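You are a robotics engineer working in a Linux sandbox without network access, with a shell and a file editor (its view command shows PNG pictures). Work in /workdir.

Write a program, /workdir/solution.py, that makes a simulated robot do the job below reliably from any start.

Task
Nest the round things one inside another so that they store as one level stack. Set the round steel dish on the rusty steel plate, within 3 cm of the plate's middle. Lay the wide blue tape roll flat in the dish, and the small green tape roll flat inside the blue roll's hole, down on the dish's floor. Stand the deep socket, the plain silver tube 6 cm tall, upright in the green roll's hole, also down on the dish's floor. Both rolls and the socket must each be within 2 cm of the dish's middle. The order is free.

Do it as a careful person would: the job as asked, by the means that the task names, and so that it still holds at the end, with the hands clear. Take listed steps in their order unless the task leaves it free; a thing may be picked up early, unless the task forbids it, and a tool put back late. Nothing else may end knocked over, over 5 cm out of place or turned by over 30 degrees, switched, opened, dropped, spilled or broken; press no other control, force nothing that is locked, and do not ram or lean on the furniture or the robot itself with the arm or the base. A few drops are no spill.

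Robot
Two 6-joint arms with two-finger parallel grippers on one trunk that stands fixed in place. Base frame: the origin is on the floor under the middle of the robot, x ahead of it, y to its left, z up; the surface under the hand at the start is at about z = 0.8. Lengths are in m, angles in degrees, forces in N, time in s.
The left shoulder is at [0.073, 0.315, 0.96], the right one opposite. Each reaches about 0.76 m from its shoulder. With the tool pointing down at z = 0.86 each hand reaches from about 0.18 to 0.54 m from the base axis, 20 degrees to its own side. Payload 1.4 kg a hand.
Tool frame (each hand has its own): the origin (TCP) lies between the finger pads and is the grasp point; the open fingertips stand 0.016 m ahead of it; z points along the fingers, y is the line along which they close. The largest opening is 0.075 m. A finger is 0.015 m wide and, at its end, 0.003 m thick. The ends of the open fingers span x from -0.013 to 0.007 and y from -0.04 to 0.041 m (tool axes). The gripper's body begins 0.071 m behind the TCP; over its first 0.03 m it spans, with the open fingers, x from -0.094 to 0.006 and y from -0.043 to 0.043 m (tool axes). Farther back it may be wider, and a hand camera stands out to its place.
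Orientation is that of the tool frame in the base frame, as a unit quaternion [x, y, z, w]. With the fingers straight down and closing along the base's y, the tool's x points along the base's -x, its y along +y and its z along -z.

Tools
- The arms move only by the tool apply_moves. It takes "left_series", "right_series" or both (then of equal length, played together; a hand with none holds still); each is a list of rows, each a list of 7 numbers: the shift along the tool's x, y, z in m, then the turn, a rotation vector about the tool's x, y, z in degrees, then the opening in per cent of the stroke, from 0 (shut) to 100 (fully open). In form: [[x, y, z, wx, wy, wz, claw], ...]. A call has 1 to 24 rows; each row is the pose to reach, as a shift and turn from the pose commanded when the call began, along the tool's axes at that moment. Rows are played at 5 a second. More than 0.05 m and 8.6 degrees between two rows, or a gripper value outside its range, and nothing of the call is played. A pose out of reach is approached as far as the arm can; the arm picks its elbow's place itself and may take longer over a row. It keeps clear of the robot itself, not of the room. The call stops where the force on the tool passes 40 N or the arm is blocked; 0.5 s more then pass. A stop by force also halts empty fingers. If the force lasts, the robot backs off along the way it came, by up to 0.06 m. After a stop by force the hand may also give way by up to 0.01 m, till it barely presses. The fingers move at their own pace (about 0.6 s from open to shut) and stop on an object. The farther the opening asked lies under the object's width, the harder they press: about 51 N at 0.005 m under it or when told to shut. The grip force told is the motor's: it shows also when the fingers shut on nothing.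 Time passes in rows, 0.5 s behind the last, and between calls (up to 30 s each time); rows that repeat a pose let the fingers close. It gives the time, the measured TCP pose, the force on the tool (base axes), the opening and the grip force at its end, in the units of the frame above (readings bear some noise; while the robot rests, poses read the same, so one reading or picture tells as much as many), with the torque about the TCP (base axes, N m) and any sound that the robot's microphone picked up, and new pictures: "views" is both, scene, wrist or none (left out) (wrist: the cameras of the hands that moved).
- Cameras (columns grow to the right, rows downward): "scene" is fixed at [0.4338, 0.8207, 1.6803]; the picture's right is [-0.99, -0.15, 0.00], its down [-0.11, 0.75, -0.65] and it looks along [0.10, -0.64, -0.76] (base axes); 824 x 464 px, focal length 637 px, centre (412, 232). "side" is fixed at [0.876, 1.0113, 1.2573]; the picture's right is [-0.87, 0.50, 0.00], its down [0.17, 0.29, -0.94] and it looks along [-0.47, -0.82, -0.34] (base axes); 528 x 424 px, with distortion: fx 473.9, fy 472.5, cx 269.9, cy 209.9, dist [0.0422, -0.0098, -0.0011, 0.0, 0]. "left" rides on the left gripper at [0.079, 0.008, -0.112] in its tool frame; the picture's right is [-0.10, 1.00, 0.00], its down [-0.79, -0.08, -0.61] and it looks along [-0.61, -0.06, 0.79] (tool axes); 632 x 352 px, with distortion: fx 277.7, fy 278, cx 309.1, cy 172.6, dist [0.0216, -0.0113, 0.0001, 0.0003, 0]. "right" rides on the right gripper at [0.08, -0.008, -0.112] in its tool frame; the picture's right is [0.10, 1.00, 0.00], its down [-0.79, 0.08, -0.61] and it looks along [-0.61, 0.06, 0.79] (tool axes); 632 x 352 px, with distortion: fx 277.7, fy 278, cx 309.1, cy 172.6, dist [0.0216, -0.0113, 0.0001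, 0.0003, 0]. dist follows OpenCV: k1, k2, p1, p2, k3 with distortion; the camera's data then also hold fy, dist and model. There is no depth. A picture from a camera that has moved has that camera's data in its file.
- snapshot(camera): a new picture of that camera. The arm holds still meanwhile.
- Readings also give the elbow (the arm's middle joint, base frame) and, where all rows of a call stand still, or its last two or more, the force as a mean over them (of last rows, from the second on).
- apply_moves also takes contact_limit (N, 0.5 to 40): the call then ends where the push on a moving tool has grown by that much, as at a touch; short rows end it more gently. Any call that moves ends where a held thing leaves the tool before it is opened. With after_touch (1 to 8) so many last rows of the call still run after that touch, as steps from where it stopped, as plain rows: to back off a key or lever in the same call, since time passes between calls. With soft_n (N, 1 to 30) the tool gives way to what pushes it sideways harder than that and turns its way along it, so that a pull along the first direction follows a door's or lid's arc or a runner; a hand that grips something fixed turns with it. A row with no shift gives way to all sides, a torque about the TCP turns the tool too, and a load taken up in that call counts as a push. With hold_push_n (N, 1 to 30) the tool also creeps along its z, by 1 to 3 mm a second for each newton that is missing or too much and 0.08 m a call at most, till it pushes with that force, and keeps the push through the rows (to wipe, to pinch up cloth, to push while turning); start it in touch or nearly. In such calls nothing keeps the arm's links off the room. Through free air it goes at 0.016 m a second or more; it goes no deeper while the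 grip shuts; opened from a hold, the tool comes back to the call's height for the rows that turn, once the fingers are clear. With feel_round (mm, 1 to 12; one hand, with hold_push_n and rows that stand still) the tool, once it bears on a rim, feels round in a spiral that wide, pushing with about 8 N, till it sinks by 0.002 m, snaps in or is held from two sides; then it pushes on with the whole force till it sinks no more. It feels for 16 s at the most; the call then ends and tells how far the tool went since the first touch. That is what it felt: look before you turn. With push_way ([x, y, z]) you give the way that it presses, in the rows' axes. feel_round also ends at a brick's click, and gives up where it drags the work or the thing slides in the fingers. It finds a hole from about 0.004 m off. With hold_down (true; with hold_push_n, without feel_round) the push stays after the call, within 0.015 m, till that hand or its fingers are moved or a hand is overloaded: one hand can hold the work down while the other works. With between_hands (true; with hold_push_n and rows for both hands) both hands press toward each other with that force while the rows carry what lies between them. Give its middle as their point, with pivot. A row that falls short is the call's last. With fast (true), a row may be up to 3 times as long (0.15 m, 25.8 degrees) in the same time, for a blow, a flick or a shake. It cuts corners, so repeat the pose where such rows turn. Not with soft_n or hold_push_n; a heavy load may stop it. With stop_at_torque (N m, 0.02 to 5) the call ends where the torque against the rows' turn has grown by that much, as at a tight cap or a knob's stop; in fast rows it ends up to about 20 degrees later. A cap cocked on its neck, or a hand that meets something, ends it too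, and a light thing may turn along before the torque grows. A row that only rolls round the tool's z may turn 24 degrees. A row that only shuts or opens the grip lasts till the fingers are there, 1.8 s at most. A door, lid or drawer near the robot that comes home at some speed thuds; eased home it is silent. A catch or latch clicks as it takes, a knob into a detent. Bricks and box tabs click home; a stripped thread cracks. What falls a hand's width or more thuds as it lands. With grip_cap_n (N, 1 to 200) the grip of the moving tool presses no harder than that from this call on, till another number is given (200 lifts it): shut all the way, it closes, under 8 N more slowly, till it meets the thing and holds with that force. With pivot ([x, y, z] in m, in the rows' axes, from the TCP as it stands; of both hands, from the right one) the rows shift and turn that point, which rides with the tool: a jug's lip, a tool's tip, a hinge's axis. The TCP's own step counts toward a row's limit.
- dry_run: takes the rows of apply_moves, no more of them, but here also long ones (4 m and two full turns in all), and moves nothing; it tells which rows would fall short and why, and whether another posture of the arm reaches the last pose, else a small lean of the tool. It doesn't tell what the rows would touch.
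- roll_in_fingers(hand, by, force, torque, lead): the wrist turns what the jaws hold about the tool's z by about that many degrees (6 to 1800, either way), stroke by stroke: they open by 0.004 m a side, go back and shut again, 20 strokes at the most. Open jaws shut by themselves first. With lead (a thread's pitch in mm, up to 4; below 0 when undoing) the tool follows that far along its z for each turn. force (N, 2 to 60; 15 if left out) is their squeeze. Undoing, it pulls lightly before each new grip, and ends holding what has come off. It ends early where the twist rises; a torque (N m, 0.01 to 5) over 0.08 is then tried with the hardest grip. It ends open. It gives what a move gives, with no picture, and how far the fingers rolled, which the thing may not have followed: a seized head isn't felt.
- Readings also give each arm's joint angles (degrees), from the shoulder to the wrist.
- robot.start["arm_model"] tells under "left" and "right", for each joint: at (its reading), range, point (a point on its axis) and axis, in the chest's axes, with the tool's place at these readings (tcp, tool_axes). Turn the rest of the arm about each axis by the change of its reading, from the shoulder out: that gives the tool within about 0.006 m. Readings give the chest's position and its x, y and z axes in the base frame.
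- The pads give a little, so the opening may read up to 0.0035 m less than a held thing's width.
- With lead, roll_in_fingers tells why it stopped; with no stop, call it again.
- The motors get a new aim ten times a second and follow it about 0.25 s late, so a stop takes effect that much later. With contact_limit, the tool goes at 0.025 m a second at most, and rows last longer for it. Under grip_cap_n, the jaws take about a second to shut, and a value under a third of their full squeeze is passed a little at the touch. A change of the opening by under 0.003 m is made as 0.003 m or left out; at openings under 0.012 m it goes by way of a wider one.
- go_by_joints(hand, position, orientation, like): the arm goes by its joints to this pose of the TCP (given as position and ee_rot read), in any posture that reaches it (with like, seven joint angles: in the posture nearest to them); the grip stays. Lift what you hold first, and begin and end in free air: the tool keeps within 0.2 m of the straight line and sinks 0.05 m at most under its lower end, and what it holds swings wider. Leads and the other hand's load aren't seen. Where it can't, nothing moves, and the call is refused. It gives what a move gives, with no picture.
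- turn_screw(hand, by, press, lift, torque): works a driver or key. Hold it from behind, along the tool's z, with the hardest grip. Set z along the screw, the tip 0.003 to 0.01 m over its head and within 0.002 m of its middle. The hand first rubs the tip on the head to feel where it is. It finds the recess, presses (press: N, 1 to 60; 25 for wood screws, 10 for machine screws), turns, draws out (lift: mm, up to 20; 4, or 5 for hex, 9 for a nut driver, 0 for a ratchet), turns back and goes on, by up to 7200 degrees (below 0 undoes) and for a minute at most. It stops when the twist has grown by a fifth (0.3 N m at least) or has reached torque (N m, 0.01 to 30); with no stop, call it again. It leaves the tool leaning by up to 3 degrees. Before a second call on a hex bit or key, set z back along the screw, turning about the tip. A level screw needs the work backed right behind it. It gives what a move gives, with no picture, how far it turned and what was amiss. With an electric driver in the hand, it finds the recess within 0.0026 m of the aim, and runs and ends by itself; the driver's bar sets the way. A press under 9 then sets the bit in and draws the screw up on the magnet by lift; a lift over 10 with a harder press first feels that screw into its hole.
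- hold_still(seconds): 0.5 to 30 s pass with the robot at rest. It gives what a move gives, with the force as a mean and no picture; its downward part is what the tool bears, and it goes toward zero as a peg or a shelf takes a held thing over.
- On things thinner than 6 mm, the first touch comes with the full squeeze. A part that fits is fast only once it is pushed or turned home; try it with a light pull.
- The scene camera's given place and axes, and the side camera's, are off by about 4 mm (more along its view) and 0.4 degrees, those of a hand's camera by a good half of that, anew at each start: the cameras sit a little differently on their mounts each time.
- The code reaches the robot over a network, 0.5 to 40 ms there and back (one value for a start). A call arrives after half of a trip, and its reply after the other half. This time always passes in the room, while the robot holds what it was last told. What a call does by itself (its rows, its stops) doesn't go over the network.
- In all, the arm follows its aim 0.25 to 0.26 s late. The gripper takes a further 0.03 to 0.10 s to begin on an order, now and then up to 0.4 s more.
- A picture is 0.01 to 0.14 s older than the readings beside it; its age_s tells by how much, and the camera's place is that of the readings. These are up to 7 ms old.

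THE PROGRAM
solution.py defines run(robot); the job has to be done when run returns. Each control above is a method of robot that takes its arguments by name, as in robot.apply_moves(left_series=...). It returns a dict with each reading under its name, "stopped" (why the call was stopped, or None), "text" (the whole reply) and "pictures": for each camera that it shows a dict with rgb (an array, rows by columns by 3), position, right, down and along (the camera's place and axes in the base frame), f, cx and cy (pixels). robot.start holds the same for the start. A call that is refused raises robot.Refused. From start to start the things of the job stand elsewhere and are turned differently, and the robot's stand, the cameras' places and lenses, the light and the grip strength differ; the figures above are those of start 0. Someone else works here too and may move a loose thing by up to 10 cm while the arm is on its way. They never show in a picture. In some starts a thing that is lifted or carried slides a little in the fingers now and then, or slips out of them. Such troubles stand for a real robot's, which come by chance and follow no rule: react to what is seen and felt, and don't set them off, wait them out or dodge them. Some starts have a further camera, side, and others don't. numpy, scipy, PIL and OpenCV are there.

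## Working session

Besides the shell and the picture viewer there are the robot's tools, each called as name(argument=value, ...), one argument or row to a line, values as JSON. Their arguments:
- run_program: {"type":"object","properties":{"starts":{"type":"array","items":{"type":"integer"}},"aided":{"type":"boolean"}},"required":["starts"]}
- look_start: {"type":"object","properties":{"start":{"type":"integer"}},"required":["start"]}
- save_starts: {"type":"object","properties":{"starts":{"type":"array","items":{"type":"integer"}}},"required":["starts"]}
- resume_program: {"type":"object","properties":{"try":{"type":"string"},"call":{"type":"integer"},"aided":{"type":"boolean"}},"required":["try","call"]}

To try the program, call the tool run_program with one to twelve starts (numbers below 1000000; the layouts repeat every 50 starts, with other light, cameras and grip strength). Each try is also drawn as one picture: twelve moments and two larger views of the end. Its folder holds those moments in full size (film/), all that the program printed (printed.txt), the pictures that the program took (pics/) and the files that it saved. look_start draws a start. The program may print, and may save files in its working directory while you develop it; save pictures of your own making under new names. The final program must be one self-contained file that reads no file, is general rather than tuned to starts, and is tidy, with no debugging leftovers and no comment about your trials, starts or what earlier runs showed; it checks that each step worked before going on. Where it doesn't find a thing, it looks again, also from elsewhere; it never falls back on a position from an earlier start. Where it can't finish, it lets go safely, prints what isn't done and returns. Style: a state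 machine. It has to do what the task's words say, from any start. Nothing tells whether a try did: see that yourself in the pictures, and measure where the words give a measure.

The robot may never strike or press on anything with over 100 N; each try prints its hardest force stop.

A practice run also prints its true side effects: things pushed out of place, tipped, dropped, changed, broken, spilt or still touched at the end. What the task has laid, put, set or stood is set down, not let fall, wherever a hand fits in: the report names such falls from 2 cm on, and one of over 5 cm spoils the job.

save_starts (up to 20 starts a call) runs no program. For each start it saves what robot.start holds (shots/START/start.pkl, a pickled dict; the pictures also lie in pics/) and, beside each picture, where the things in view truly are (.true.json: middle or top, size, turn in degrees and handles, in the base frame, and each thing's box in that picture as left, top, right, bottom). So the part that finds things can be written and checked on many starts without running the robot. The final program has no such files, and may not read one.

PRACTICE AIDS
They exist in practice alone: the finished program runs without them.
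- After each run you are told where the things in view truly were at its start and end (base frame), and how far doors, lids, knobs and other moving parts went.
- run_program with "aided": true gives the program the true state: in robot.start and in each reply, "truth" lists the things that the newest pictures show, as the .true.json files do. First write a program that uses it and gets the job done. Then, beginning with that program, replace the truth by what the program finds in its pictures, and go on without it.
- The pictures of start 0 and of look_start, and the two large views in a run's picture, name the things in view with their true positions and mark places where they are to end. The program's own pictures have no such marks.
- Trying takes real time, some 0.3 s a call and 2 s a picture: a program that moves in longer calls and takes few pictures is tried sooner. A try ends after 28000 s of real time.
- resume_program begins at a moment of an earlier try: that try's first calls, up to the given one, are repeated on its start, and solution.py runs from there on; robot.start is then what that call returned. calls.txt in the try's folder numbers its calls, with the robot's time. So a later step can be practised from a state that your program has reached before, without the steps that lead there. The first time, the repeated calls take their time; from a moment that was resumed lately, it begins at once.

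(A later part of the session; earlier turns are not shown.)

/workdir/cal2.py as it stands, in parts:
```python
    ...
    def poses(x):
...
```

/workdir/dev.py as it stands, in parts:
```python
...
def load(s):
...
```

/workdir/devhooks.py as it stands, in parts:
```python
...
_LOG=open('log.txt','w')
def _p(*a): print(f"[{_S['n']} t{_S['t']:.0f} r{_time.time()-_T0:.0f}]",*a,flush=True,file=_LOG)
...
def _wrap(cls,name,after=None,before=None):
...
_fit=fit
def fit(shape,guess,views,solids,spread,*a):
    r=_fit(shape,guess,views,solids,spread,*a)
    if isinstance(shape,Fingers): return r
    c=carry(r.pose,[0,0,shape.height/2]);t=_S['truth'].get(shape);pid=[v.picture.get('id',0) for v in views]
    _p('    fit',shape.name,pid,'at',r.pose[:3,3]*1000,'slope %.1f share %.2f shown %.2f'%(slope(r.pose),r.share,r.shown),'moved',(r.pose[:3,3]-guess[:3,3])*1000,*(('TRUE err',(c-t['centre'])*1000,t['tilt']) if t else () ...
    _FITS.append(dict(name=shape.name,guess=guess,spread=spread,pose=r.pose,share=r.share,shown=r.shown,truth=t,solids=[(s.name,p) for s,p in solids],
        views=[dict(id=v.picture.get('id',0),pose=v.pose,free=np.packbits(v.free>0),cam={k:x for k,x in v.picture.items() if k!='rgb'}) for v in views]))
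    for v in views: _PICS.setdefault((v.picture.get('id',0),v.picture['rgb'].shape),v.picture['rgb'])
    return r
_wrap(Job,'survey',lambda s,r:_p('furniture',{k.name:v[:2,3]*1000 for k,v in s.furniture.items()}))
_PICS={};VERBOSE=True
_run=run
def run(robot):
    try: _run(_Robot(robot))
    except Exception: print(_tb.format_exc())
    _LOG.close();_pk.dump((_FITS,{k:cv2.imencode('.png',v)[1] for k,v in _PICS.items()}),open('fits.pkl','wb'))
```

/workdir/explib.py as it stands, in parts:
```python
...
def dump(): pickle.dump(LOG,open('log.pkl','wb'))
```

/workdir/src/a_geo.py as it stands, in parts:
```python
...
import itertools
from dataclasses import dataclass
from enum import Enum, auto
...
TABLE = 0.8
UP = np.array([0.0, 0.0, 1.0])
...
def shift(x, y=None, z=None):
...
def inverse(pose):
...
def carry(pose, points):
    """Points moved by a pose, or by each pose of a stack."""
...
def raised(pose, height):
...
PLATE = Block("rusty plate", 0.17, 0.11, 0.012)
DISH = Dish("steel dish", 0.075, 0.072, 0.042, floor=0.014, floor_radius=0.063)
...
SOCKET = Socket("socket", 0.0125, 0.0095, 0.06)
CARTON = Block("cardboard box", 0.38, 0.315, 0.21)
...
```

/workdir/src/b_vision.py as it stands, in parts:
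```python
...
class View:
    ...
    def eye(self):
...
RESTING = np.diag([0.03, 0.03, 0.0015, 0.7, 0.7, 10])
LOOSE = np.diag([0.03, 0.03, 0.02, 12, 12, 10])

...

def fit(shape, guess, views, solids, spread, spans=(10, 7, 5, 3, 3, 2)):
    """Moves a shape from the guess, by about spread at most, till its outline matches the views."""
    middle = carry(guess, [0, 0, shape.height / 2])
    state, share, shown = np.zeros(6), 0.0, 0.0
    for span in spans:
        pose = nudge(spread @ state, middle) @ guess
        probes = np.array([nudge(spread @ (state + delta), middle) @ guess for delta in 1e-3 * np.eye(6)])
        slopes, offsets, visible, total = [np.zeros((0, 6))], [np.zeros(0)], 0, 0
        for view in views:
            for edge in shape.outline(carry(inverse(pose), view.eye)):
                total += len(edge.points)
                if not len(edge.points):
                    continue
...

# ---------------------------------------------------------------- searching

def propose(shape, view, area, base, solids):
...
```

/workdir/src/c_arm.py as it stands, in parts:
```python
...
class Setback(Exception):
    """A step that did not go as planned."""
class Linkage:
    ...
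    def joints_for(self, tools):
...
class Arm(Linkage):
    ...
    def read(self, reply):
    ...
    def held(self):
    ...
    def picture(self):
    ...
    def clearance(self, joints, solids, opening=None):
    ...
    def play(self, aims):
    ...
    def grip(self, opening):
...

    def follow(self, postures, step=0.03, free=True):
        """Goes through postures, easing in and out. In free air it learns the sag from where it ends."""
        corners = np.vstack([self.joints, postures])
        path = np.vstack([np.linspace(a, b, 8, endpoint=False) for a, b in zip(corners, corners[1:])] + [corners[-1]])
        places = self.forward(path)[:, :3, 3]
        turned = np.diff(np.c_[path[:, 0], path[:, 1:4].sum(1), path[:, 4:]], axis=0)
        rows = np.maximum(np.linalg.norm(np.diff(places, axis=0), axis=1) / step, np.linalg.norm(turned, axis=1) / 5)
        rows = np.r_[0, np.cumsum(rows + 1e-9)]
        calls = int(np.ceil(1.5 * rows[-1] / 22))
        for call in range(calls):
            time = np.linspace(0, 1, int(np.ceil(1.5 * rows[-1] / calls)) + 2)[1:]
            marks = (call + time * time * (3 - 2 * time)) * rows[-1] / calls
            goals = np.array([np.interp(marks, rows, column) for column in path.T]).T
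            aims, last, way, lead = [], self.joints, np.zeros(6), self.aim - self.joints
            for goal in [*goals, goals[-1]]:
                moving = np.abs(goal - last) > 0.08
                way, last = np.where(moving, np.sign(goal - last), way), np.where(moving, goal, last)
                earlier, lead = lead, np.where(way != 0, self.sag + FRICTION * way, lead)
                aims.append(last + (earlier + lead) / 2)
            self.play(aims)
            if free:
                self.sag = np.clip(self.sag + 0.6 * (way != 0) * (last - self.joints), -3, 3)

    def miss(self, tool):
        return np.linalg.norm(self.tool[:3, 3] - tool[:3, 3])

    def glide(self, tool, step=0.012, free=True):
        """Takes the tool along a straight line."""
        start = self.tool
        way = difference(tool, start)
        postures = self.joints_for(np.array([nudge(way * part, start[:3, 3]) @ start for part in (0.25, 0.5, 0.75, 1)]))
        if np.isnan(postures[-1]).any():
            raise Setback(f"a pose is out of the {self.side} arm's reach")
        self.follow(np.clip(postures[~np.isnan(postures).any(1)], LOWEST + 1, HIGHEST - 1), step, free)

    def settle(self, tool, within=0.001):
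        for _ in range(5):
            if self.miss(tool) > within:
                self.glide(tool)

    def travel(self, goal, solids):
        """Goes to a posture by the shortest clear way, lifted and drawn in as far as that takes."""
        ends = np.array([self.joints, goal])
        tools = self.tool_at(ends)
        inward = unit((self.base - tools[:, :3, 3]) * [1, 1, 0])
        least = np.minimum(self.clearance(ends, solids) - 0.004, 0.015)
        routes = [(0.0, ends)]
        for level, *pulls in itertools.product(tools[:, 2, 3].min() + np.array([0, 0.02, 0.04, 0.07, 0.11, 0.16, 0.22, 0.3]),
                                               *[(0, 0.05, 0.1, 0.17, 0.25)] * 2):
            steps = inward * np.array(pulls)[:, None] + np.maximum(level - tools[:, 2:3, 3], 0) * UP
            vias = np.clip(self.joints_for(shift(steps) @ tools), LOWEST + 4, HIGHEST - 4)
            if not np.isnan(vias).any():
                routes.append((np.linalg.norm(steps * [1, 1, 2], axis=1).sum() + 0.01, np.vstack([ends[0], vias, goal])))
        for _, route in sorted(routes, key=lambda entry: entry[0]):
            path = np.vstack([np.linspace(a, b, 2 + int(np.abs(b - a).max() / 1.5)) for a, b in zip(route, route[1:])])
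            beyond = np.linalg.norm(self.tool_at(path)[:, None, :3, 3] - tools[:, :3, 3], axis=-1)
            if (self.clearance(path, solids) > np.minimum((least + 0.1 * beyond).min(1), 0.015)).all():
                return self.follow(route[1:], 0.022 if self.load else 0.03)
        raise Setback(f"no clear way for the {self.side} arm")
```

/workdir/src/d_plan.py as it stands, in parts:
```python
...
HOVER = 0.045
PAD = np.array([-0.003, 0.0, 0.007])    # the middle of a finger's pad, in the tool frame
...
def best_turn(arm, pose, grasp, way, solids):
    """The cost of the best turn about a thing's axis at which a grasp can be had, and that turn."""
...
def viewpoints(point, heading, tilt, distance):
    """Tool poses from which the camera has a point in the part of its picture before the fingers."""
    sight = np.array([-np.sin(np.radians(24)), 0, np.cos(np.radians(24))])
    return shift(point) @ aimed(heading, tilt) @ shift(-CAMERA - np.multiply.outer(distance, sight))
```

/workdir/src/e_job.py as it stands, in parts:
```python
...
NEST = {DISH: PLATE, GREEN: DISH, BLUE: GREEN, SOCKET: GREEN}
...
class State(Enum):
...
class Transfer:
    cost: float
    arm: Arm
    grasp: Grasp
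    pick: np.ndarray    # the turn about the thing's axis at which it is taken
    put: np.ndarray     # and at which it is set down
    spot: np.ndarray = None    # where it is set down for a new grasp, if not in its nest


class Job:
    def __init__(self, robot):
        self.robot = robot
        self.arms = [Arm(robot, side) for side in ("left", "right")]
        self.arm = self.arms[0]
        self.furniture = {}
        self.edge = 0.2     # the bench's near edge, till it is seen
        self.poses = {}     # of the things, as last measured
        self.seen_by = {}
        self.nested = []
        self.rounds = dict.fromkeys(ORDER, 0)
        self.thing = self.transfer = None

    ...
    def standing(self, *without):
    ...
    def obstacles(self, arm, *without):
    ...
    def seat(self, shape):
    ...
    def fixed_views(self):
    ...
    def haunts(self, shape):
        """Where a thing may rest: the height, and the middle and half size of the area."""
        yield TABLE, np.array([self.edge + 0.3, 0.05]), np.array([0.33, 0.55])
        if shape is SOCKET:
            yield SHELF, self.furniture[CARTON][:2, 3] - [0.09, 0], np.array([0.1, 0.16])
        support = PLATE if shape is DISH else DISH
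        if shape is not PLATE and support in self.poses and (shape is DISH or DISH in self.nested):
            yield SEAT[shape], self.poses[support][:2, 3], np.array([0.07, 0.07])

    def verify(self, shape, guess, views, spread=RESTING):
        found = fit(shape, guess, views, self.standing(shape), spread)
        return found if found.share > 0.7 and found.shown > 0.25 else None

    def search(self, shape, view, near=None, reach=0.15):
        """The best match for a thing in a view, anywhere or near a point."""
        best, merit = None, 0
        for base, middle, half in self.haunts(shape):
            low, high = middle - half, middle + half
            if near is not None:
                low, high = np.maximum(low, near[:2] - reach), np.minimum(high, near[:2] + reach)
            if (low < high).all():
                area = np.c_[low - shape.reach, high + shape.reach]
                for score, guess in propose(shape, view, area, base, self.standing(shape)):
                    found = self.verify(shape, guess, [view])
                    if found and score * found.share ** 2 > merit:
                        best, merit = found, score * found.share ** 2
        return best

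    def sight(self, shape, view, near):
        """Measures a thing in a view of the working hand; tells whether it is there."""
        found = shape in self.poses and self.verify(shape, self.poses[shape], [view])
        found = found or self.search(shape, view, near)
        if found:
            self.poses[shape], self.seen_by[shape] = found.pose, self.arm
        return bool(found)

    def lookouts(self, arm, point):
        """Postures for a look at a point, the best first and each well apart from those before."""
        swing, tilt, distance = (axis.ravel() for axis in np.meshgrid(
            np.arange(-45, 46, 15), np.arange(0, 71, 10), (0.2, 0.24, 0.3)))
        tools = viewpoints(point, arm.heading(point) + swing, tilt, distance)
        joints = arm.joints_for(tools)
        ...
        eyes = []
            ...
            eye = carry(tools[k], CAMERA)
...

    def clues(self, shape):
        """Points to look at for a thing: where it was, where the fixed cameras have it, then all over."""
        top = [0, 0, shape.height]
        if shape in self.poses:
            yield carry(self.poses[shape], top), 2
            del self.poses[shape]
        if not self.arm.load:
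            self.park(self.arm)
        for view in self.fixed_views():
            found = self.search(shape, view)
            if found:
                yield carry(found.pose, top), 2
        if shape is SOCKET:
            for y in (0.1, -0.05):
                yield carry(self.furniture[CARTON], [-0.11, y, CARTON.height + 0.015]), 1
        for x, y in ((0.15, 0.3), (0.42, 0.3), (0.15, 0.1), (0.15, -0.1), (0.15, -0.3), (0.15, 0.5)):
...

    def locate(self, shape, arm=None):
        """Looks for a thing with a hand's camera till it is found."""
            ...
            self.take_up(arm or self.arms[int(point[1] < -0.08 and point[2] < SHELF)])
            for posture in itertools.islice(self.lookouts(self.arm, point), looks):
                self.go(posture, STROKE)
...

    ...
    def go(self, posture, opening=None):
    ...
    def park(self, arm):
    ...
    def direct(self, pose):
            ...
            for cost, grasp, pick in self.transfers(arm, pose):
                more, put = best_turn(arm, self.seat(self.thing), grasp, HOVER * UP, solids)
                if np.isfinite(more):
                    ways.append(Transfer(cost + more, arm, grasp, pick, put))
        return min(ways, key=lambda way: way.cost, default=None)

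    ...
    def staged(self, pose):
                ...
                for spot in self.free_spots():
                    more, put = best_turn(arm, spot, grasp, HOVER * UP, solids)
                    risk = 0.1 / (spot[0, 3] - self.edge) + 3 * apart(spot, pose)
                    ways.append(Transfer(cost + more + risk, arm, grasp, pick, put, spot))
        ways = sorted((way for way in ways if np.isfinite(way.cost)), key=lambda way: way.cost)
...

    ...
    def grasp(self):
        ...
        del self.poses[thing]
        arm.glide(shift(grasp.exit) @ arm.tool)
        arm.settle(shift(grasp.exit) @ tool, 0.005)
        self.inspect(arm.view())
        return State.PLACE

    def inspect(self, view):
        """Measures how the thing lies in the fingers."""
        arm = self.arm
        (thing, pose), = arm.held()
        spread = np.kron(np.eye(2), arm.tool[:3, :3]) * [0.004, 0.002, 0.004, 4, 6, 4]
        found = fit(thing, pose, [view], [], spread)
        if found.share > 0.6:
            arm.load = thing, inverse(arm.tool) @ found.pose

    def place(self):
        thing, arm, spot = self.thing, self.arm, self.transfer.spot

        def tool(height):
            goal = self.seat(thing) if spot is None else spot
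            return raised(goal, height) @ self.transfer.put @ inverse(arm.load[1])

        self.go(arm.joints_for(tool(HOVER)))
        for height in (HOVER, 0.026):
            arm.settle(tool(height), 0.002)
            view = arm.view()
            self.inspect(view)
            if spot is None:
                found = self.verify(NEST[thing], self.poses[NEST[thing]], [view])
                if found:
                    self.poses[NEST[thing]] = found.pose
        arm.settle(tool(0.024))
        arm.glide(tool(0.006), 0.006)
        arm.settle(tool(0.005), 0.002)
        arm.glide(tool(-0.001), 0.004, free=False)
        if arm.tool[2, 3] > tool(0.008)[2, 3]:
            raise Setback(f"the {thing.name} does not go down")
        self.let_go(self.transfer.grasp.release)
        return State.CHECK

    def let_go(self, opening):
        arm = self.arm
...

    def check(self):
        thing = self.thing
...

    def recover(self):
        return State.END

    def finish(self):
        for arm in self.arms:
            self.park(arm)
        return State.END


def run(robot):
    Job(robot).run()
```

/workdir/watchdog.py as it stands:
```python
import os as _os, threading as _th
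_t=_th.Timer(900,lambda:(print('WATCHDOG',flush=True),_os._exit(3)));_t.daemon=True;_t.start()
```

View /workdir/v/a.png

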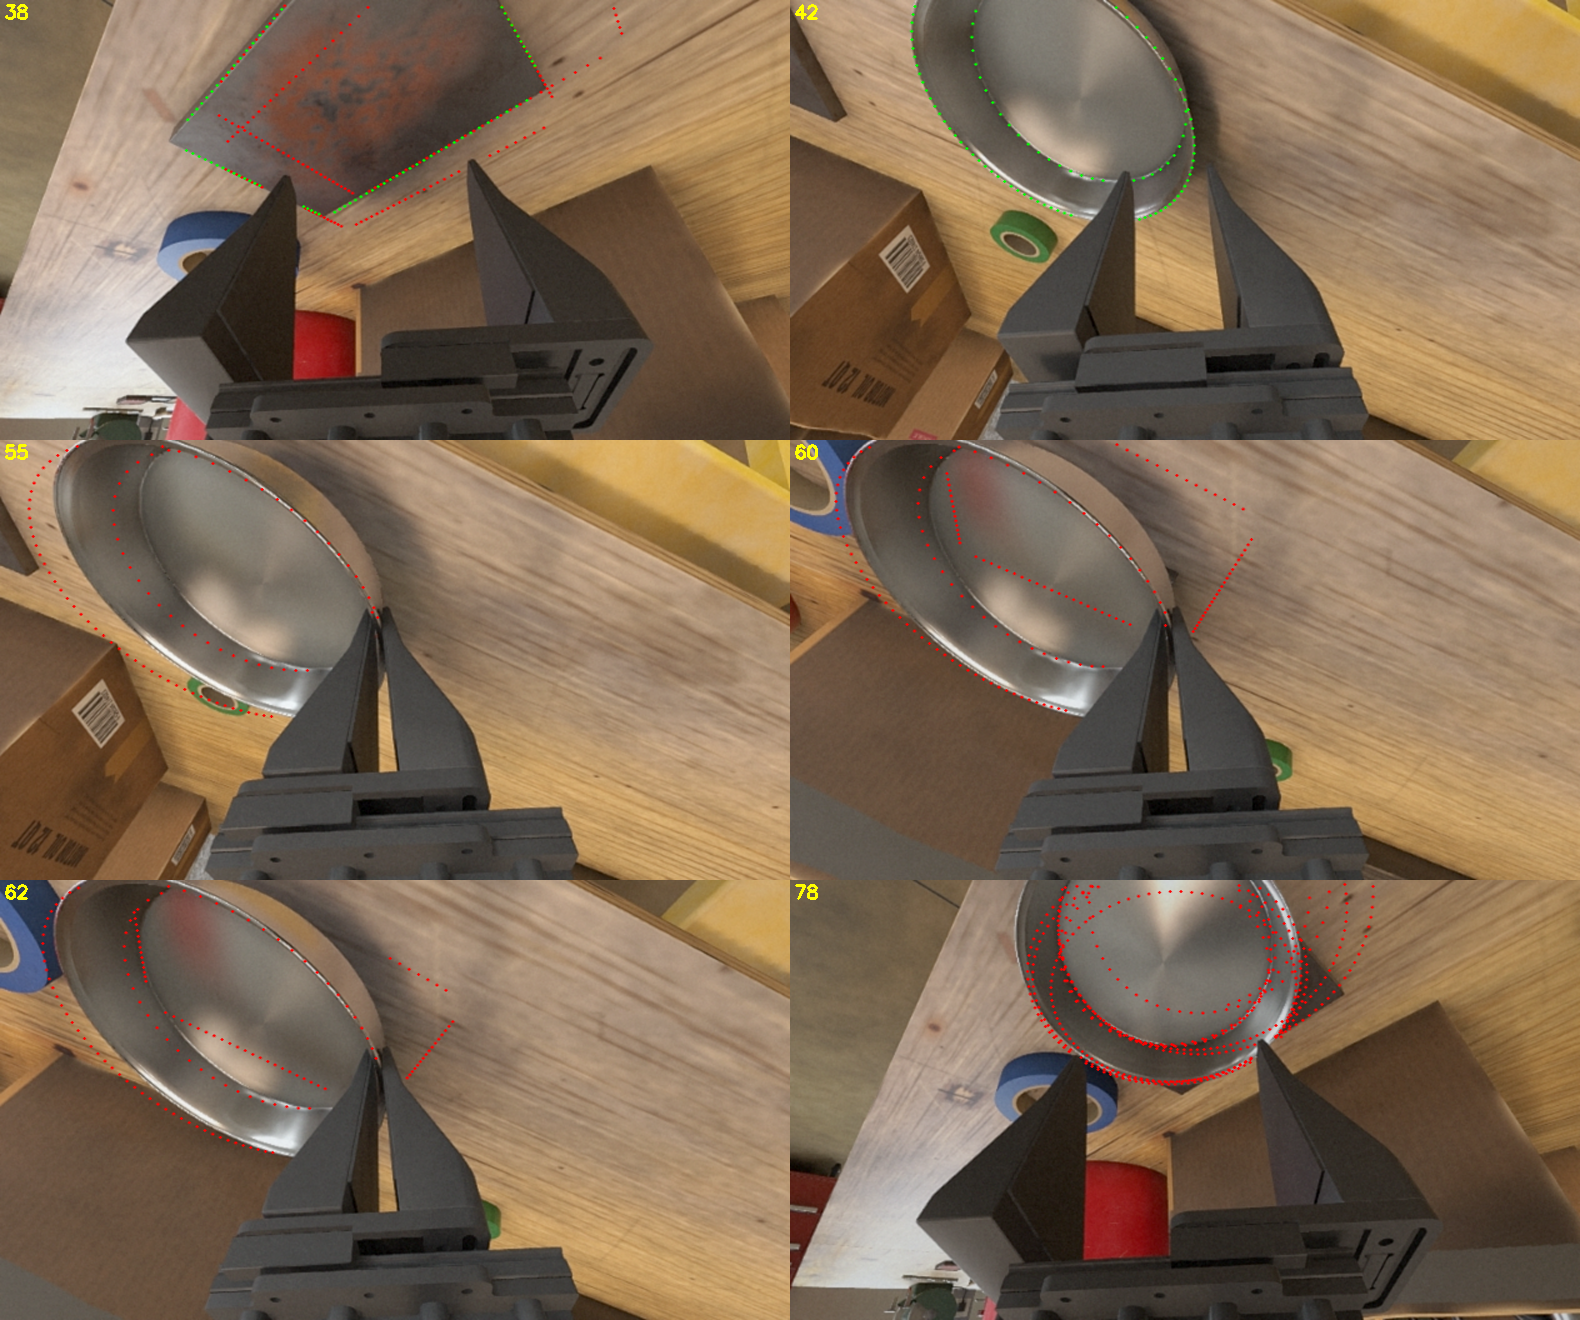

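```bash
cd /workdir; python3 - <<'E'
s=open('src/b_vision.py').read()
s=s.replace('''def fit(shape, guess, views, solids, spread, spans=(10, 7, 5, 3, 3, 2)):
    """Moves a shape from the guess, by about spread at most, till its outline matches the views."""
    middle = carry(guess, [0, 0, shape.height / 2])
    state, share, shown = np.zeros(6), 0.0, 0.0
''','''def fit(shape, guess, views, solids, spread, spans=(10, 7, 5, 3, 3, 2), about=None, start=np.zeros(6)):
    """Moves a shape from the guess, by about spread at most, till its outline matches the views."""
    middle = carry(guess, [0, 0, shape.height / 2]) if about is None else about
    state, share, shown = start.copy(), 0.0, 0.0
''')
s=s.replace('''# ---------------------------------------------------------------- searching
''','''def fit_widely(shape, guess, views, solids, spread, about=None):
    """The best of fits that begin all round the guess."""
    best = None
    for start in [np.zeros(6), *np.random.default_rng(0).normal(size=(14, 6))]:
        found = fit(shape, guess, views, solids, spread, (16, 12, 9, 7, 5, 3, 3, 2), about, start)
        best = found if best is None or found.share > best.share else best
        if best.share > 0.85:
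            break
    return best


# ---------------------------------------------------------------- searching
''')
s=s.replace("LOOSE = np.diag([0.03, 0.03, 0.02, 12, 12, 10])","LOOSE = np.diag([0.008, 0.008, 0.008, 10, 10, 5])")
open('src/b_vision.py','w').write(s)

s=open('src/c_arm.py').read()
a=s.index('    def miss(');b=s.index('    def glide')
s=s[:a]+'''    def miss(self, tool, weights=(1, 1, 1)):
        return np.linalg.norm((self.tool[:3, 3] - tool[:3, 3]) * weights)

'''+s[b:]
a=s.index('    def settle(');b=s.index('    def travel')
s=s[:a]+'''    def settle(self, tool, within=0.0015, weights=(1, 1, 0.5)):
        for _ in range(5):
            if self.miss(tool, weights) > within:
                self.glide(tool)

'''+s[b:]
s=s.replace("moving = np.abs(goal - last) > 0.08","moving = np.abs(goal - last) > np.where(way == np.sign(goal - last), 0, 0.15)")
open('src/c_arm.py','w').write(s)

s=open('src/d_plan.py').read()
s=s.replace("np.radians(24)","np.radians(27)")
open('src/d_plan.py','w').write(s)

s=open('src/e_job.py').read()
s=s.replace('''    put: np.ndarray     # and at which it is set down
''','')
s=s.replace('''                more, put = best_turn(arm, self.seat(self.thing), grasp, HOVER * UP, solids)''','''                more, _ = best_turn(arm, self.seat(self.thing), grasp, HOVER * UP, solids)''')
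s=s.replace("Transfer(cost + more, arm, grasp, pick, put)","Transfer(cost + more, arm, grasp, pick)")
s=s.replace("more, put = best_turn(arm, spot, grasp","more, _ = best_turn(arm, spot, grasp").replace("grasp, pick, put, spot)","grasp, pick, spot)")
a=s.index('    def verify(');b=s.index('    def search(')
s=s[:a]+'''    def verify(self, shape, guess, view):
        found = fit(shape, guess, [view], self.standing(shape), RESTING)
        return found if found.share > 0.75 and found.shown > 0.25 else None

'''+s[b:]
s=s.replace("self.verify(shape, guess, [view])","self.verify(shape, guess, view)")
a=s.index('    def sight(');b=s.index('    def lookouts(')
s=s[:a]+'''    def sight(self, shape, view, near):
        """Measures a thing in a view of the working hand; tells whether it is there."""
        found = shape in self.poses and self.verify(shape, self.poses[shape], view)
        found = found or self.search(shape, view, near)
        if not found and shape in self.poses:
            askew = fit_widely(shape, self.poses[shape], [view], self.standing(shape), LOOSE)
            found = askew.share > 0.8 and askew.shown > 0.4 and askew
        if found:
            self.poses[shape], self.seen_by[shape] = found.pose, self.arm
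        return bool(found)

'''+s[b:]
s=s.replace("def lookouts(self, arm, point):","def lookouts(self, arm, point, size):")
s=s.replace("np.arange(0, 71, 10), (0.2, 0.24, 0.3)))","np.arange(0, 71, 10), 0.17 + size + np.array([0, 0.04, 0.1])))")
s=s.replace("self.lookouts(self.arm, point), looks","self.lookouts(self.arm, point, shape.reach), looks")
a=s.index('    def clues(');b=s.index('        if shape is SOCKET:\n            for y in')
s=s[:a]+'''    def clues(self, shape):
        """Points to look at for a thing: where it was, where the fixed cameras have it, then all over."""
        top = [0, 0, shape.height]
        if shape in self.poses:
            yield carry(self.poses[shape], top), 2
            del self.poses[shape]
        if not self.arm.load:
            self.park(self.arm)
        for view in self.fixed_views():
            found = self.search(shape, view)
            if found:
                self.poses[shape] = found.pose
                yield carry(found.pose, top), 2
                del self.poses[shape]
'''+s[b:]
a=s.index('        arm.glide(shift(grasp.exit) @ arm.tool)');b=s.index('    def check(')
s=s[:a]+'''        arm.glide(shift(grasp.exit) @ arm.tool)
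        arm.settle(shift(grasp.exit) @ tool, 0.006, (1, 1, 1))
        self.inspect(arm.view())
        return State.PLACE

    def inspect(self, view):
        """Measures how the thing lies in the fingers."""
        arm = self.arm
        (thing, pose), = arm.held()
        spread = np.kron(np.eye(2), arm.tool[:3, :3]) * [0.003, 0.001, 0.003, 4, 5, 3]
        found = fit_widely(thing, pose, [view], [], spread, carry(arm.tool, PAD))
        if found.share > 0.65:
            arm.load = thing, inverse(arm.tool) @ found.pose

    def goal(self):
        return self.seat(self.thing) if self.transfer.spot is None else self.transfer.spot

    def bearing(self, goal):
        """The cost and the turn at which the held thing is best set down at a goal."""
        arm = self.arm
        solids = self.obstacles(arm, *((PLATE, *self.nested) if goal[2, 3] > TABLE else ()))
        return best_turn(arm, raised(goal, 0.003), replace(self.transfer.grasp, tool=inverse(arm.load[1])), HOVER * UP, solids)

    def place(self):
        thing, arm, nest = self.thing, self.arm, NEST[self.thing]
        cost, put = self.bearing(self.goal())
        if not np.isfinite(cost):
            raise Setback(f"the {thing.name} cannot be set down as it is held")

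        def tool(height):
            return raised(self.goal(), height) @ put @ inverse(arm.load[1])

        self.go(arm.joints_for(tool(HOVER)))
        for height in (HOVER, 0.028):
            arm.settle(tool(height), 0.003)
            view = arm.view()
            self.inspect(view)
            if self.transfer.spot is None:
                found = fit(nest, self.poses[nest], [view], self.standing(nest), RESTING)
                if found.shown > 0.15 and found.share < 0.5:
                    arm.glide(tool(HOVER))
                    self.locate(nest, arm)
                    raise Setback(f"the {nest.name} was not where it had been")
                if found.shown > 0.25 and found.share > 0.75:
                    self.poses[nest] = found.pose
        if thing is not DISH:
            arm.settle(tool(0.024), 0.0012, (1, 1, 0.3))
        arm.glide(tool(0.005), 0.006)
        arm.settle(tool(0.005), 0.002, (1, 1, 0))
        arm.glide(tool(-0.002), 0.004, free=False)
        if arm.tool[2, 3] > tool(0.009)[2, 3]:
            raise Setback(f"the {thing.name} does not go down")
        self.let_go(self.transfer.grasp.release)
        return State.CHECK

    def let_go(self, opening):
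        arm = self.arm
        arm.relax()
        (thing, pose), = arm.held()
        arm.grip(opening)
        arm.load, self.poses[thing] = None, pose
        arm.glide(raised(arm.tool, HOVER), 0.008)

'''+s[b:]
a=s.index('    def recover(');b=s.index('    def finish(')
s=s[:a]+'''    def recover(self):
        arm = self.arm
        self.setbacks += 1
        if self.setbacks > 6 or CARTON not in self.furniture:
            return State.END
        if arm.load and arm.width < self.transfer.grasp.width - 0.004:
            (thing, pose), = arm.held()
            arm.load, self.poses[thing] = None, shift(*pose[:2, 3], TABLE)
        if not arm.load:
            self.seen_by.pop(self.thing, None)
            arm.grip(max(arm.opening, self.transfer.grasp.opening if self.transfer else 0))
        if arm.clearance(arm.joints, self.obstacles(arm)) < 0.008:
            arm.glide(raised(arm.tool, HOVER))
        return State.PLACE if arm.load else State.CHOOSE

'''+s[b:]
s=s.replace("        self.thing = self.transfer = None","        self.setbacks = 0\n        self.thing = self.transfer = None")
open('src/e_job.py','w').write(s)
s=open('src/c_arm.py').read()
s=s.replace('''    def follow(self''','''    def relax(self):
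        """Aims at where the arm stands, so that it does not spring when the fingers open."""
        self.sag = np.zeros(6)
        self.play([(self.aim + self.joints) / 2, self.joints, self.joints])

    def follow(self''')
open('src/c_arm.py','w').write(s)
s=open('src/a_geo.py').read()
s=s.replace("import dataclass","import dataclass, replace")
open('src/a_geo.py','w').write(s)

s=open('devhooks.py').read()
s=s.replace('''def fit(shape,guess,views,solids,spread,*a):
    r=_fit(shape,guess,views,solids,spread,*a)
    if isinstance(shape,Fingers): return r
''','''_fitw=fit_widely
def fit(*a):
    r=_fit(*a)
    return r if _S.get('wide') else _note(r,'fit',*a)
def fit_widely(*a):
    _S['wide']=1;r=_fitw(*a);_S['wide']=0
    return _note(r,'wide',*a)
def _note(r,kind,shape,guess,views,solids,spread,*a):
    if isinstance(shape,Fingers): return r
''').replace("_p('    fit',shape","_p('    '+kind,shape").replace("_FITS.append(dict(","_FITS.append(dict(kind=kind,args=a,")
s=s.replace("_PICS={};","""_PLAY=[];_CAL=[]
_wrap(Arm,'play',lambda s,r,aims:_PLAY[-1].update(q1=s.joints),lambda s,aims:_PLAY.append(dict(side=s.side,q0=s.joints,a0=s.aim,aims=np.array(aims),sag=s.sag,load=s.load and s.load[0].name,n=_S['n'])))
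_wrap(Arm,'view',lambda s,r,picture=None,joints=None:(_CAL.append((s.side,r.picture['id'],s.joints if joints is None else joints,s.width,{k:x for k,x in r.picture.items() if k!='rgb'},dict(_S['truth']))),_PICS.setdefault((r.picture['id'],r.picture['rgb'].shape),r.picture['rgb'])))
_PICS={};""")
s=s.replace("    _LOG.close();","    _pk.dump((_PLAY,[(*c[:5],{k.name:v for k,v in c[5].items()}) for c in _CAL]),open('play.pkl','wb'))\n    _LOG.close();")
s=s.replace("VERBOSE=True","VERBOSE=False")
open('devhooks.py','w').write(s)
E
./build.sh devhooks.py
```

```text
(no output)
```

run_program(
  starts=[1,3],
  aided=true,
)

```text
start 1: the program ran to its end; ended at 228 s after 110 calls; force stops 0; side effects: parts dish is still touched; picture: runs/007_start1/film.png
truly, at the start (base frame, m): steel parts dish middle [0.423, 0.243, 0.821], turned -42.0 degrees; steel plate middle [0.439, -0.015, 0.806], turned -94.0 degrees; masking tape middle [0.469, -0.205, 0.812], turned -26.0 degrees; insulating tape middle [0.621, 0.205, 0.809], turned -112.0 degrees; deep socket middle [0.718, 0.065, 0.994], turned -90.0 degrees; drift punch middle [0.675, -0.178, 0.976], turned -70.0 degrees; red pail middle [0.674, -0.45, 0.98], turned -90.0 degrees; ball bearing race middle [0.66, -0.118, 0.97], turned -90.0 degrees; rusty 11 mm combination wrench middle [0.718, -0.195, 0.968], turned -2.0 degrees; 9 mm combination wrench middle [0.713, -0.165, 0.968], turned -10.0 degrees; spark plug box middle [0.757, -0.179, 0.986], turned -60.0 degrees; rusty 11 mm combination wrench middle [0.653, 0.002, 0.968], turned -88.0 degrees; steel case lid middle [0.717, -0.068, 0.961], turned to -0.0 degrees (shut 0.0, open 100.0); 3/8 in combination wrench middle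 [0.67, 0.001, 0.975], turned -76.0 degrees; 10 mm combination wrench middle [0.685, 0.011, 0.968], turned -94.0 degrees
truly, at the end (base frame, m): steel parts dish middle [0.468, 0.423, 0.901], turned -48.0 degrees; steel plate middle [0.439, -0.015, 0.806], turned -94.0 degrees; masking tape middle [0.469, -0.205, 0.812], turned -26.0 degrees; insulating tape middle [0.621, 0.205, 0.809], turned -112.0 degrees; deep socket middle [0.718, 0.065, 0.994], turned -90.0 degrees; oily plank middle [0.82, 0.59, 0.82], turned -91.0 degrees; red pail middle [0.674, -0.45, 0.98], turned -90.0 degrees
truly, parts that move: steel case lid turns from 0 (shut) to 100 (open) degrees: -0 at the start, -0 to -0 on the way, -0 at the end
place: the rusty plate was not where it had been
place: the rusty plate was not where it had been
place: the rusty plate was not where it had been
place: the rusty plate was not where it had been
place: the rusty plate is not to be found
Traceback (most recent call last):
  File "solution.py", line 1441, in run
    try: _run(_Robot(robot))
         ~~~~^^^^^^^^^^^^^^^
  File "solution.py", line 1369, in run
    Job(robot).run()
    ~~~~~~~~~~~~~~^^
  File "solution.py", line 956, in run
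    state = getattr(self, state.name.lower())()
  File "solution.py", line 1400, in g
    r=f(s,*a,**k)
  File "solution.py", line 1300, in place
    cost, put = self.bearing(self.goal())
                             ~~~~~~~~~^^
  File "solution.py", line 1290, in goal
    return self.seat(self.thing) if self.transfer.spot is None else self.transfer.spot
           ~~~~~~~~~^^^^^^^^^^^^
  File "solution.py", line 978, in seat
    return shift(*self.poses[NEST[shape]][:2, 3], SEAT[shape])
                  ~~~~~~~~~~^^^^^^^^^^^^^
KeyError: Block(name='rusty plate', length=0.17, width=0.11, height=0.012)

start 3: the program ran to its end; ended at 259 s after 124 calls; force stops 0; side effects: parts dish is still touched; picture: runs/007_start3/film.png
truly, at the start (base frame, m): steel parts dish middle [0.425, 0.348, 0.821], turned -172.0 degrees; steel plate middle [0.449, 0.07, 0.806], turned -164.0 degrees; masking tape middle [0.423, -0.152, 0.812], turned 152.0 degrees; insulating tape middle [0.669, 0.226, 0.809], turned -59.0 degrees; deep socket middle [0.718, 0.115, 0.994], turned -90.0 degrees; red pail middle [0.674, -0.4, 0.98], turned -90.0 degrees; bit brace middle [0.708, -0.365, 0.963], turned 32.0 degrees; drift punch middle [0.675, -0.128, 0.976], turned -70.0 degrees; ball bearing race middle [0.66, -0.068, 0.97], turned -90.0 degrees; rusty 11 mm combination wrench middle [0.718, -0.145, 0.968], turned -2.0 degrees; screw jack middle [0.715, -0.478, 0.921], turned -90.0 degrees; rusty 11 mm combination wrench middle [0.653, 0.052, 0.968], turned -88.0 degrees; 9 mm combination wrench middle [0.713, -0.115, 0.968], turned -10.0 degrees; 3/8 in combination wrench middle [0.67, 0.051, 0.975], turned -76.0 degrees; 10 mm combination wrench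 middle [0.685, 0.061, 0.968], turned -94.0 degrees; perforated steel strip middle [0.752, -0.441, 1.027], turned -92.0 degrees
truly, at the end (base frame, m): steel parts dish middle [0.364, 0.044, 0.889], turned 106.0 degrees; steel plate middle [0.449, 0.07, 0.806], turned -164.0 degrees; masking tape middle [0.423, -0.152, 0.812], turned 152.0 degrees; insulating tape middle [0.669, 0.226, 0.809], turned -59.0 degrees; deep socket middle [0.718, 0.115, 0.994], turned -90.0 degrees; rusty 11 mm combination wrench middle [0.653, 0.052, 0.968], turned -88.0 degrees; 3/8 in combination wrench middle [0.67, 0.051, 0.975], turned -76.0 degrees; 10 mm combination wrench middle [0.685, 0.061, 0.968], turned -94.0 degrees; ball bearing race middle [0.66, -0.068, 0.97], turned -90.0 degrees; rivet tin middle [0.72, 0.05, 0.982], turned -82.0 degrees; steel case lid middle [0.717, -0.018, 0.961], turned to -0.0 degrees (shut 0.0, open 100.0); steel tool case middle [0.717, -0.018, 0.881], turned -90.0 degrees; drift punch middle [0.675, -0.128, 0.976], turned -70.0 degrees; 9 mm combination wrench middle [0.713, -0.115, 0.968], turned -10.0 degrees; pail handle middle [0.628, -0.531, 1.023], turned to -0.0 degrees (shut 0.0, open 237.0); orange lot tag middle [0.763, -0.021, 1.015], its own corners [[0.772, 0.017, 1.067], [0.725, -0.039, 0.966], [0.754, -0.06, 0.964], [0.803, -0.001, 1.063]], 72% lying open
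truly, parts that move: steel case lid turns from 0 (shut) to 100 (open) degrees: -0 at the start, -0 to -0 on the way, -0 at the end; pail handle turns from 0 (shut) to 237 (open) degrees: -0 at the start, -0 to -0 on the way, -0 at the end
place: the rusty plate was not where it had been
place: the rusty plate was not where it had been
place: the rusty plate was not where it had been
place: the rusty plate was not where it had been
place: the rusty plate was not where it had been
place: the rusty plate was not where it had been
place: the rusty plate was not where it had been
```

```bash
cd /workdir && ls && cat build.sh && wc -l src/*.py devhooks.py
```

```text
__pycache__
build.sh
cal1.py
cal2.py
cal3.py
core.py
dev.py
devhooks.py
e1.py
e2.py
explib.py
fitk.py
fv.py
kin.py
log.pkl
mock.py
mont.py
parse4.py
pics
runs
shots
solution.py
src
start0
t1.py
t2.py
t3.py
t4.py
t5.py
t6.py
tab.py
v
watchdog.py
#!/bin/bash
# ./build.sh [extra dev file]
cd /workdir; cat src/*.py > core.py
if [ -n "$1" ]; then cat core.py watchdog.py "$@" > solution.py; else cp core.py solution.py; fi
python3 -m py_compile solution.py
  258 src/a_geo.py
  319 src/b_vision.py
  255 src/c_arm.py
   70 src/d_plan.py
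  467 src/e_job.py
   73 devhooks.py
 1442 total
```

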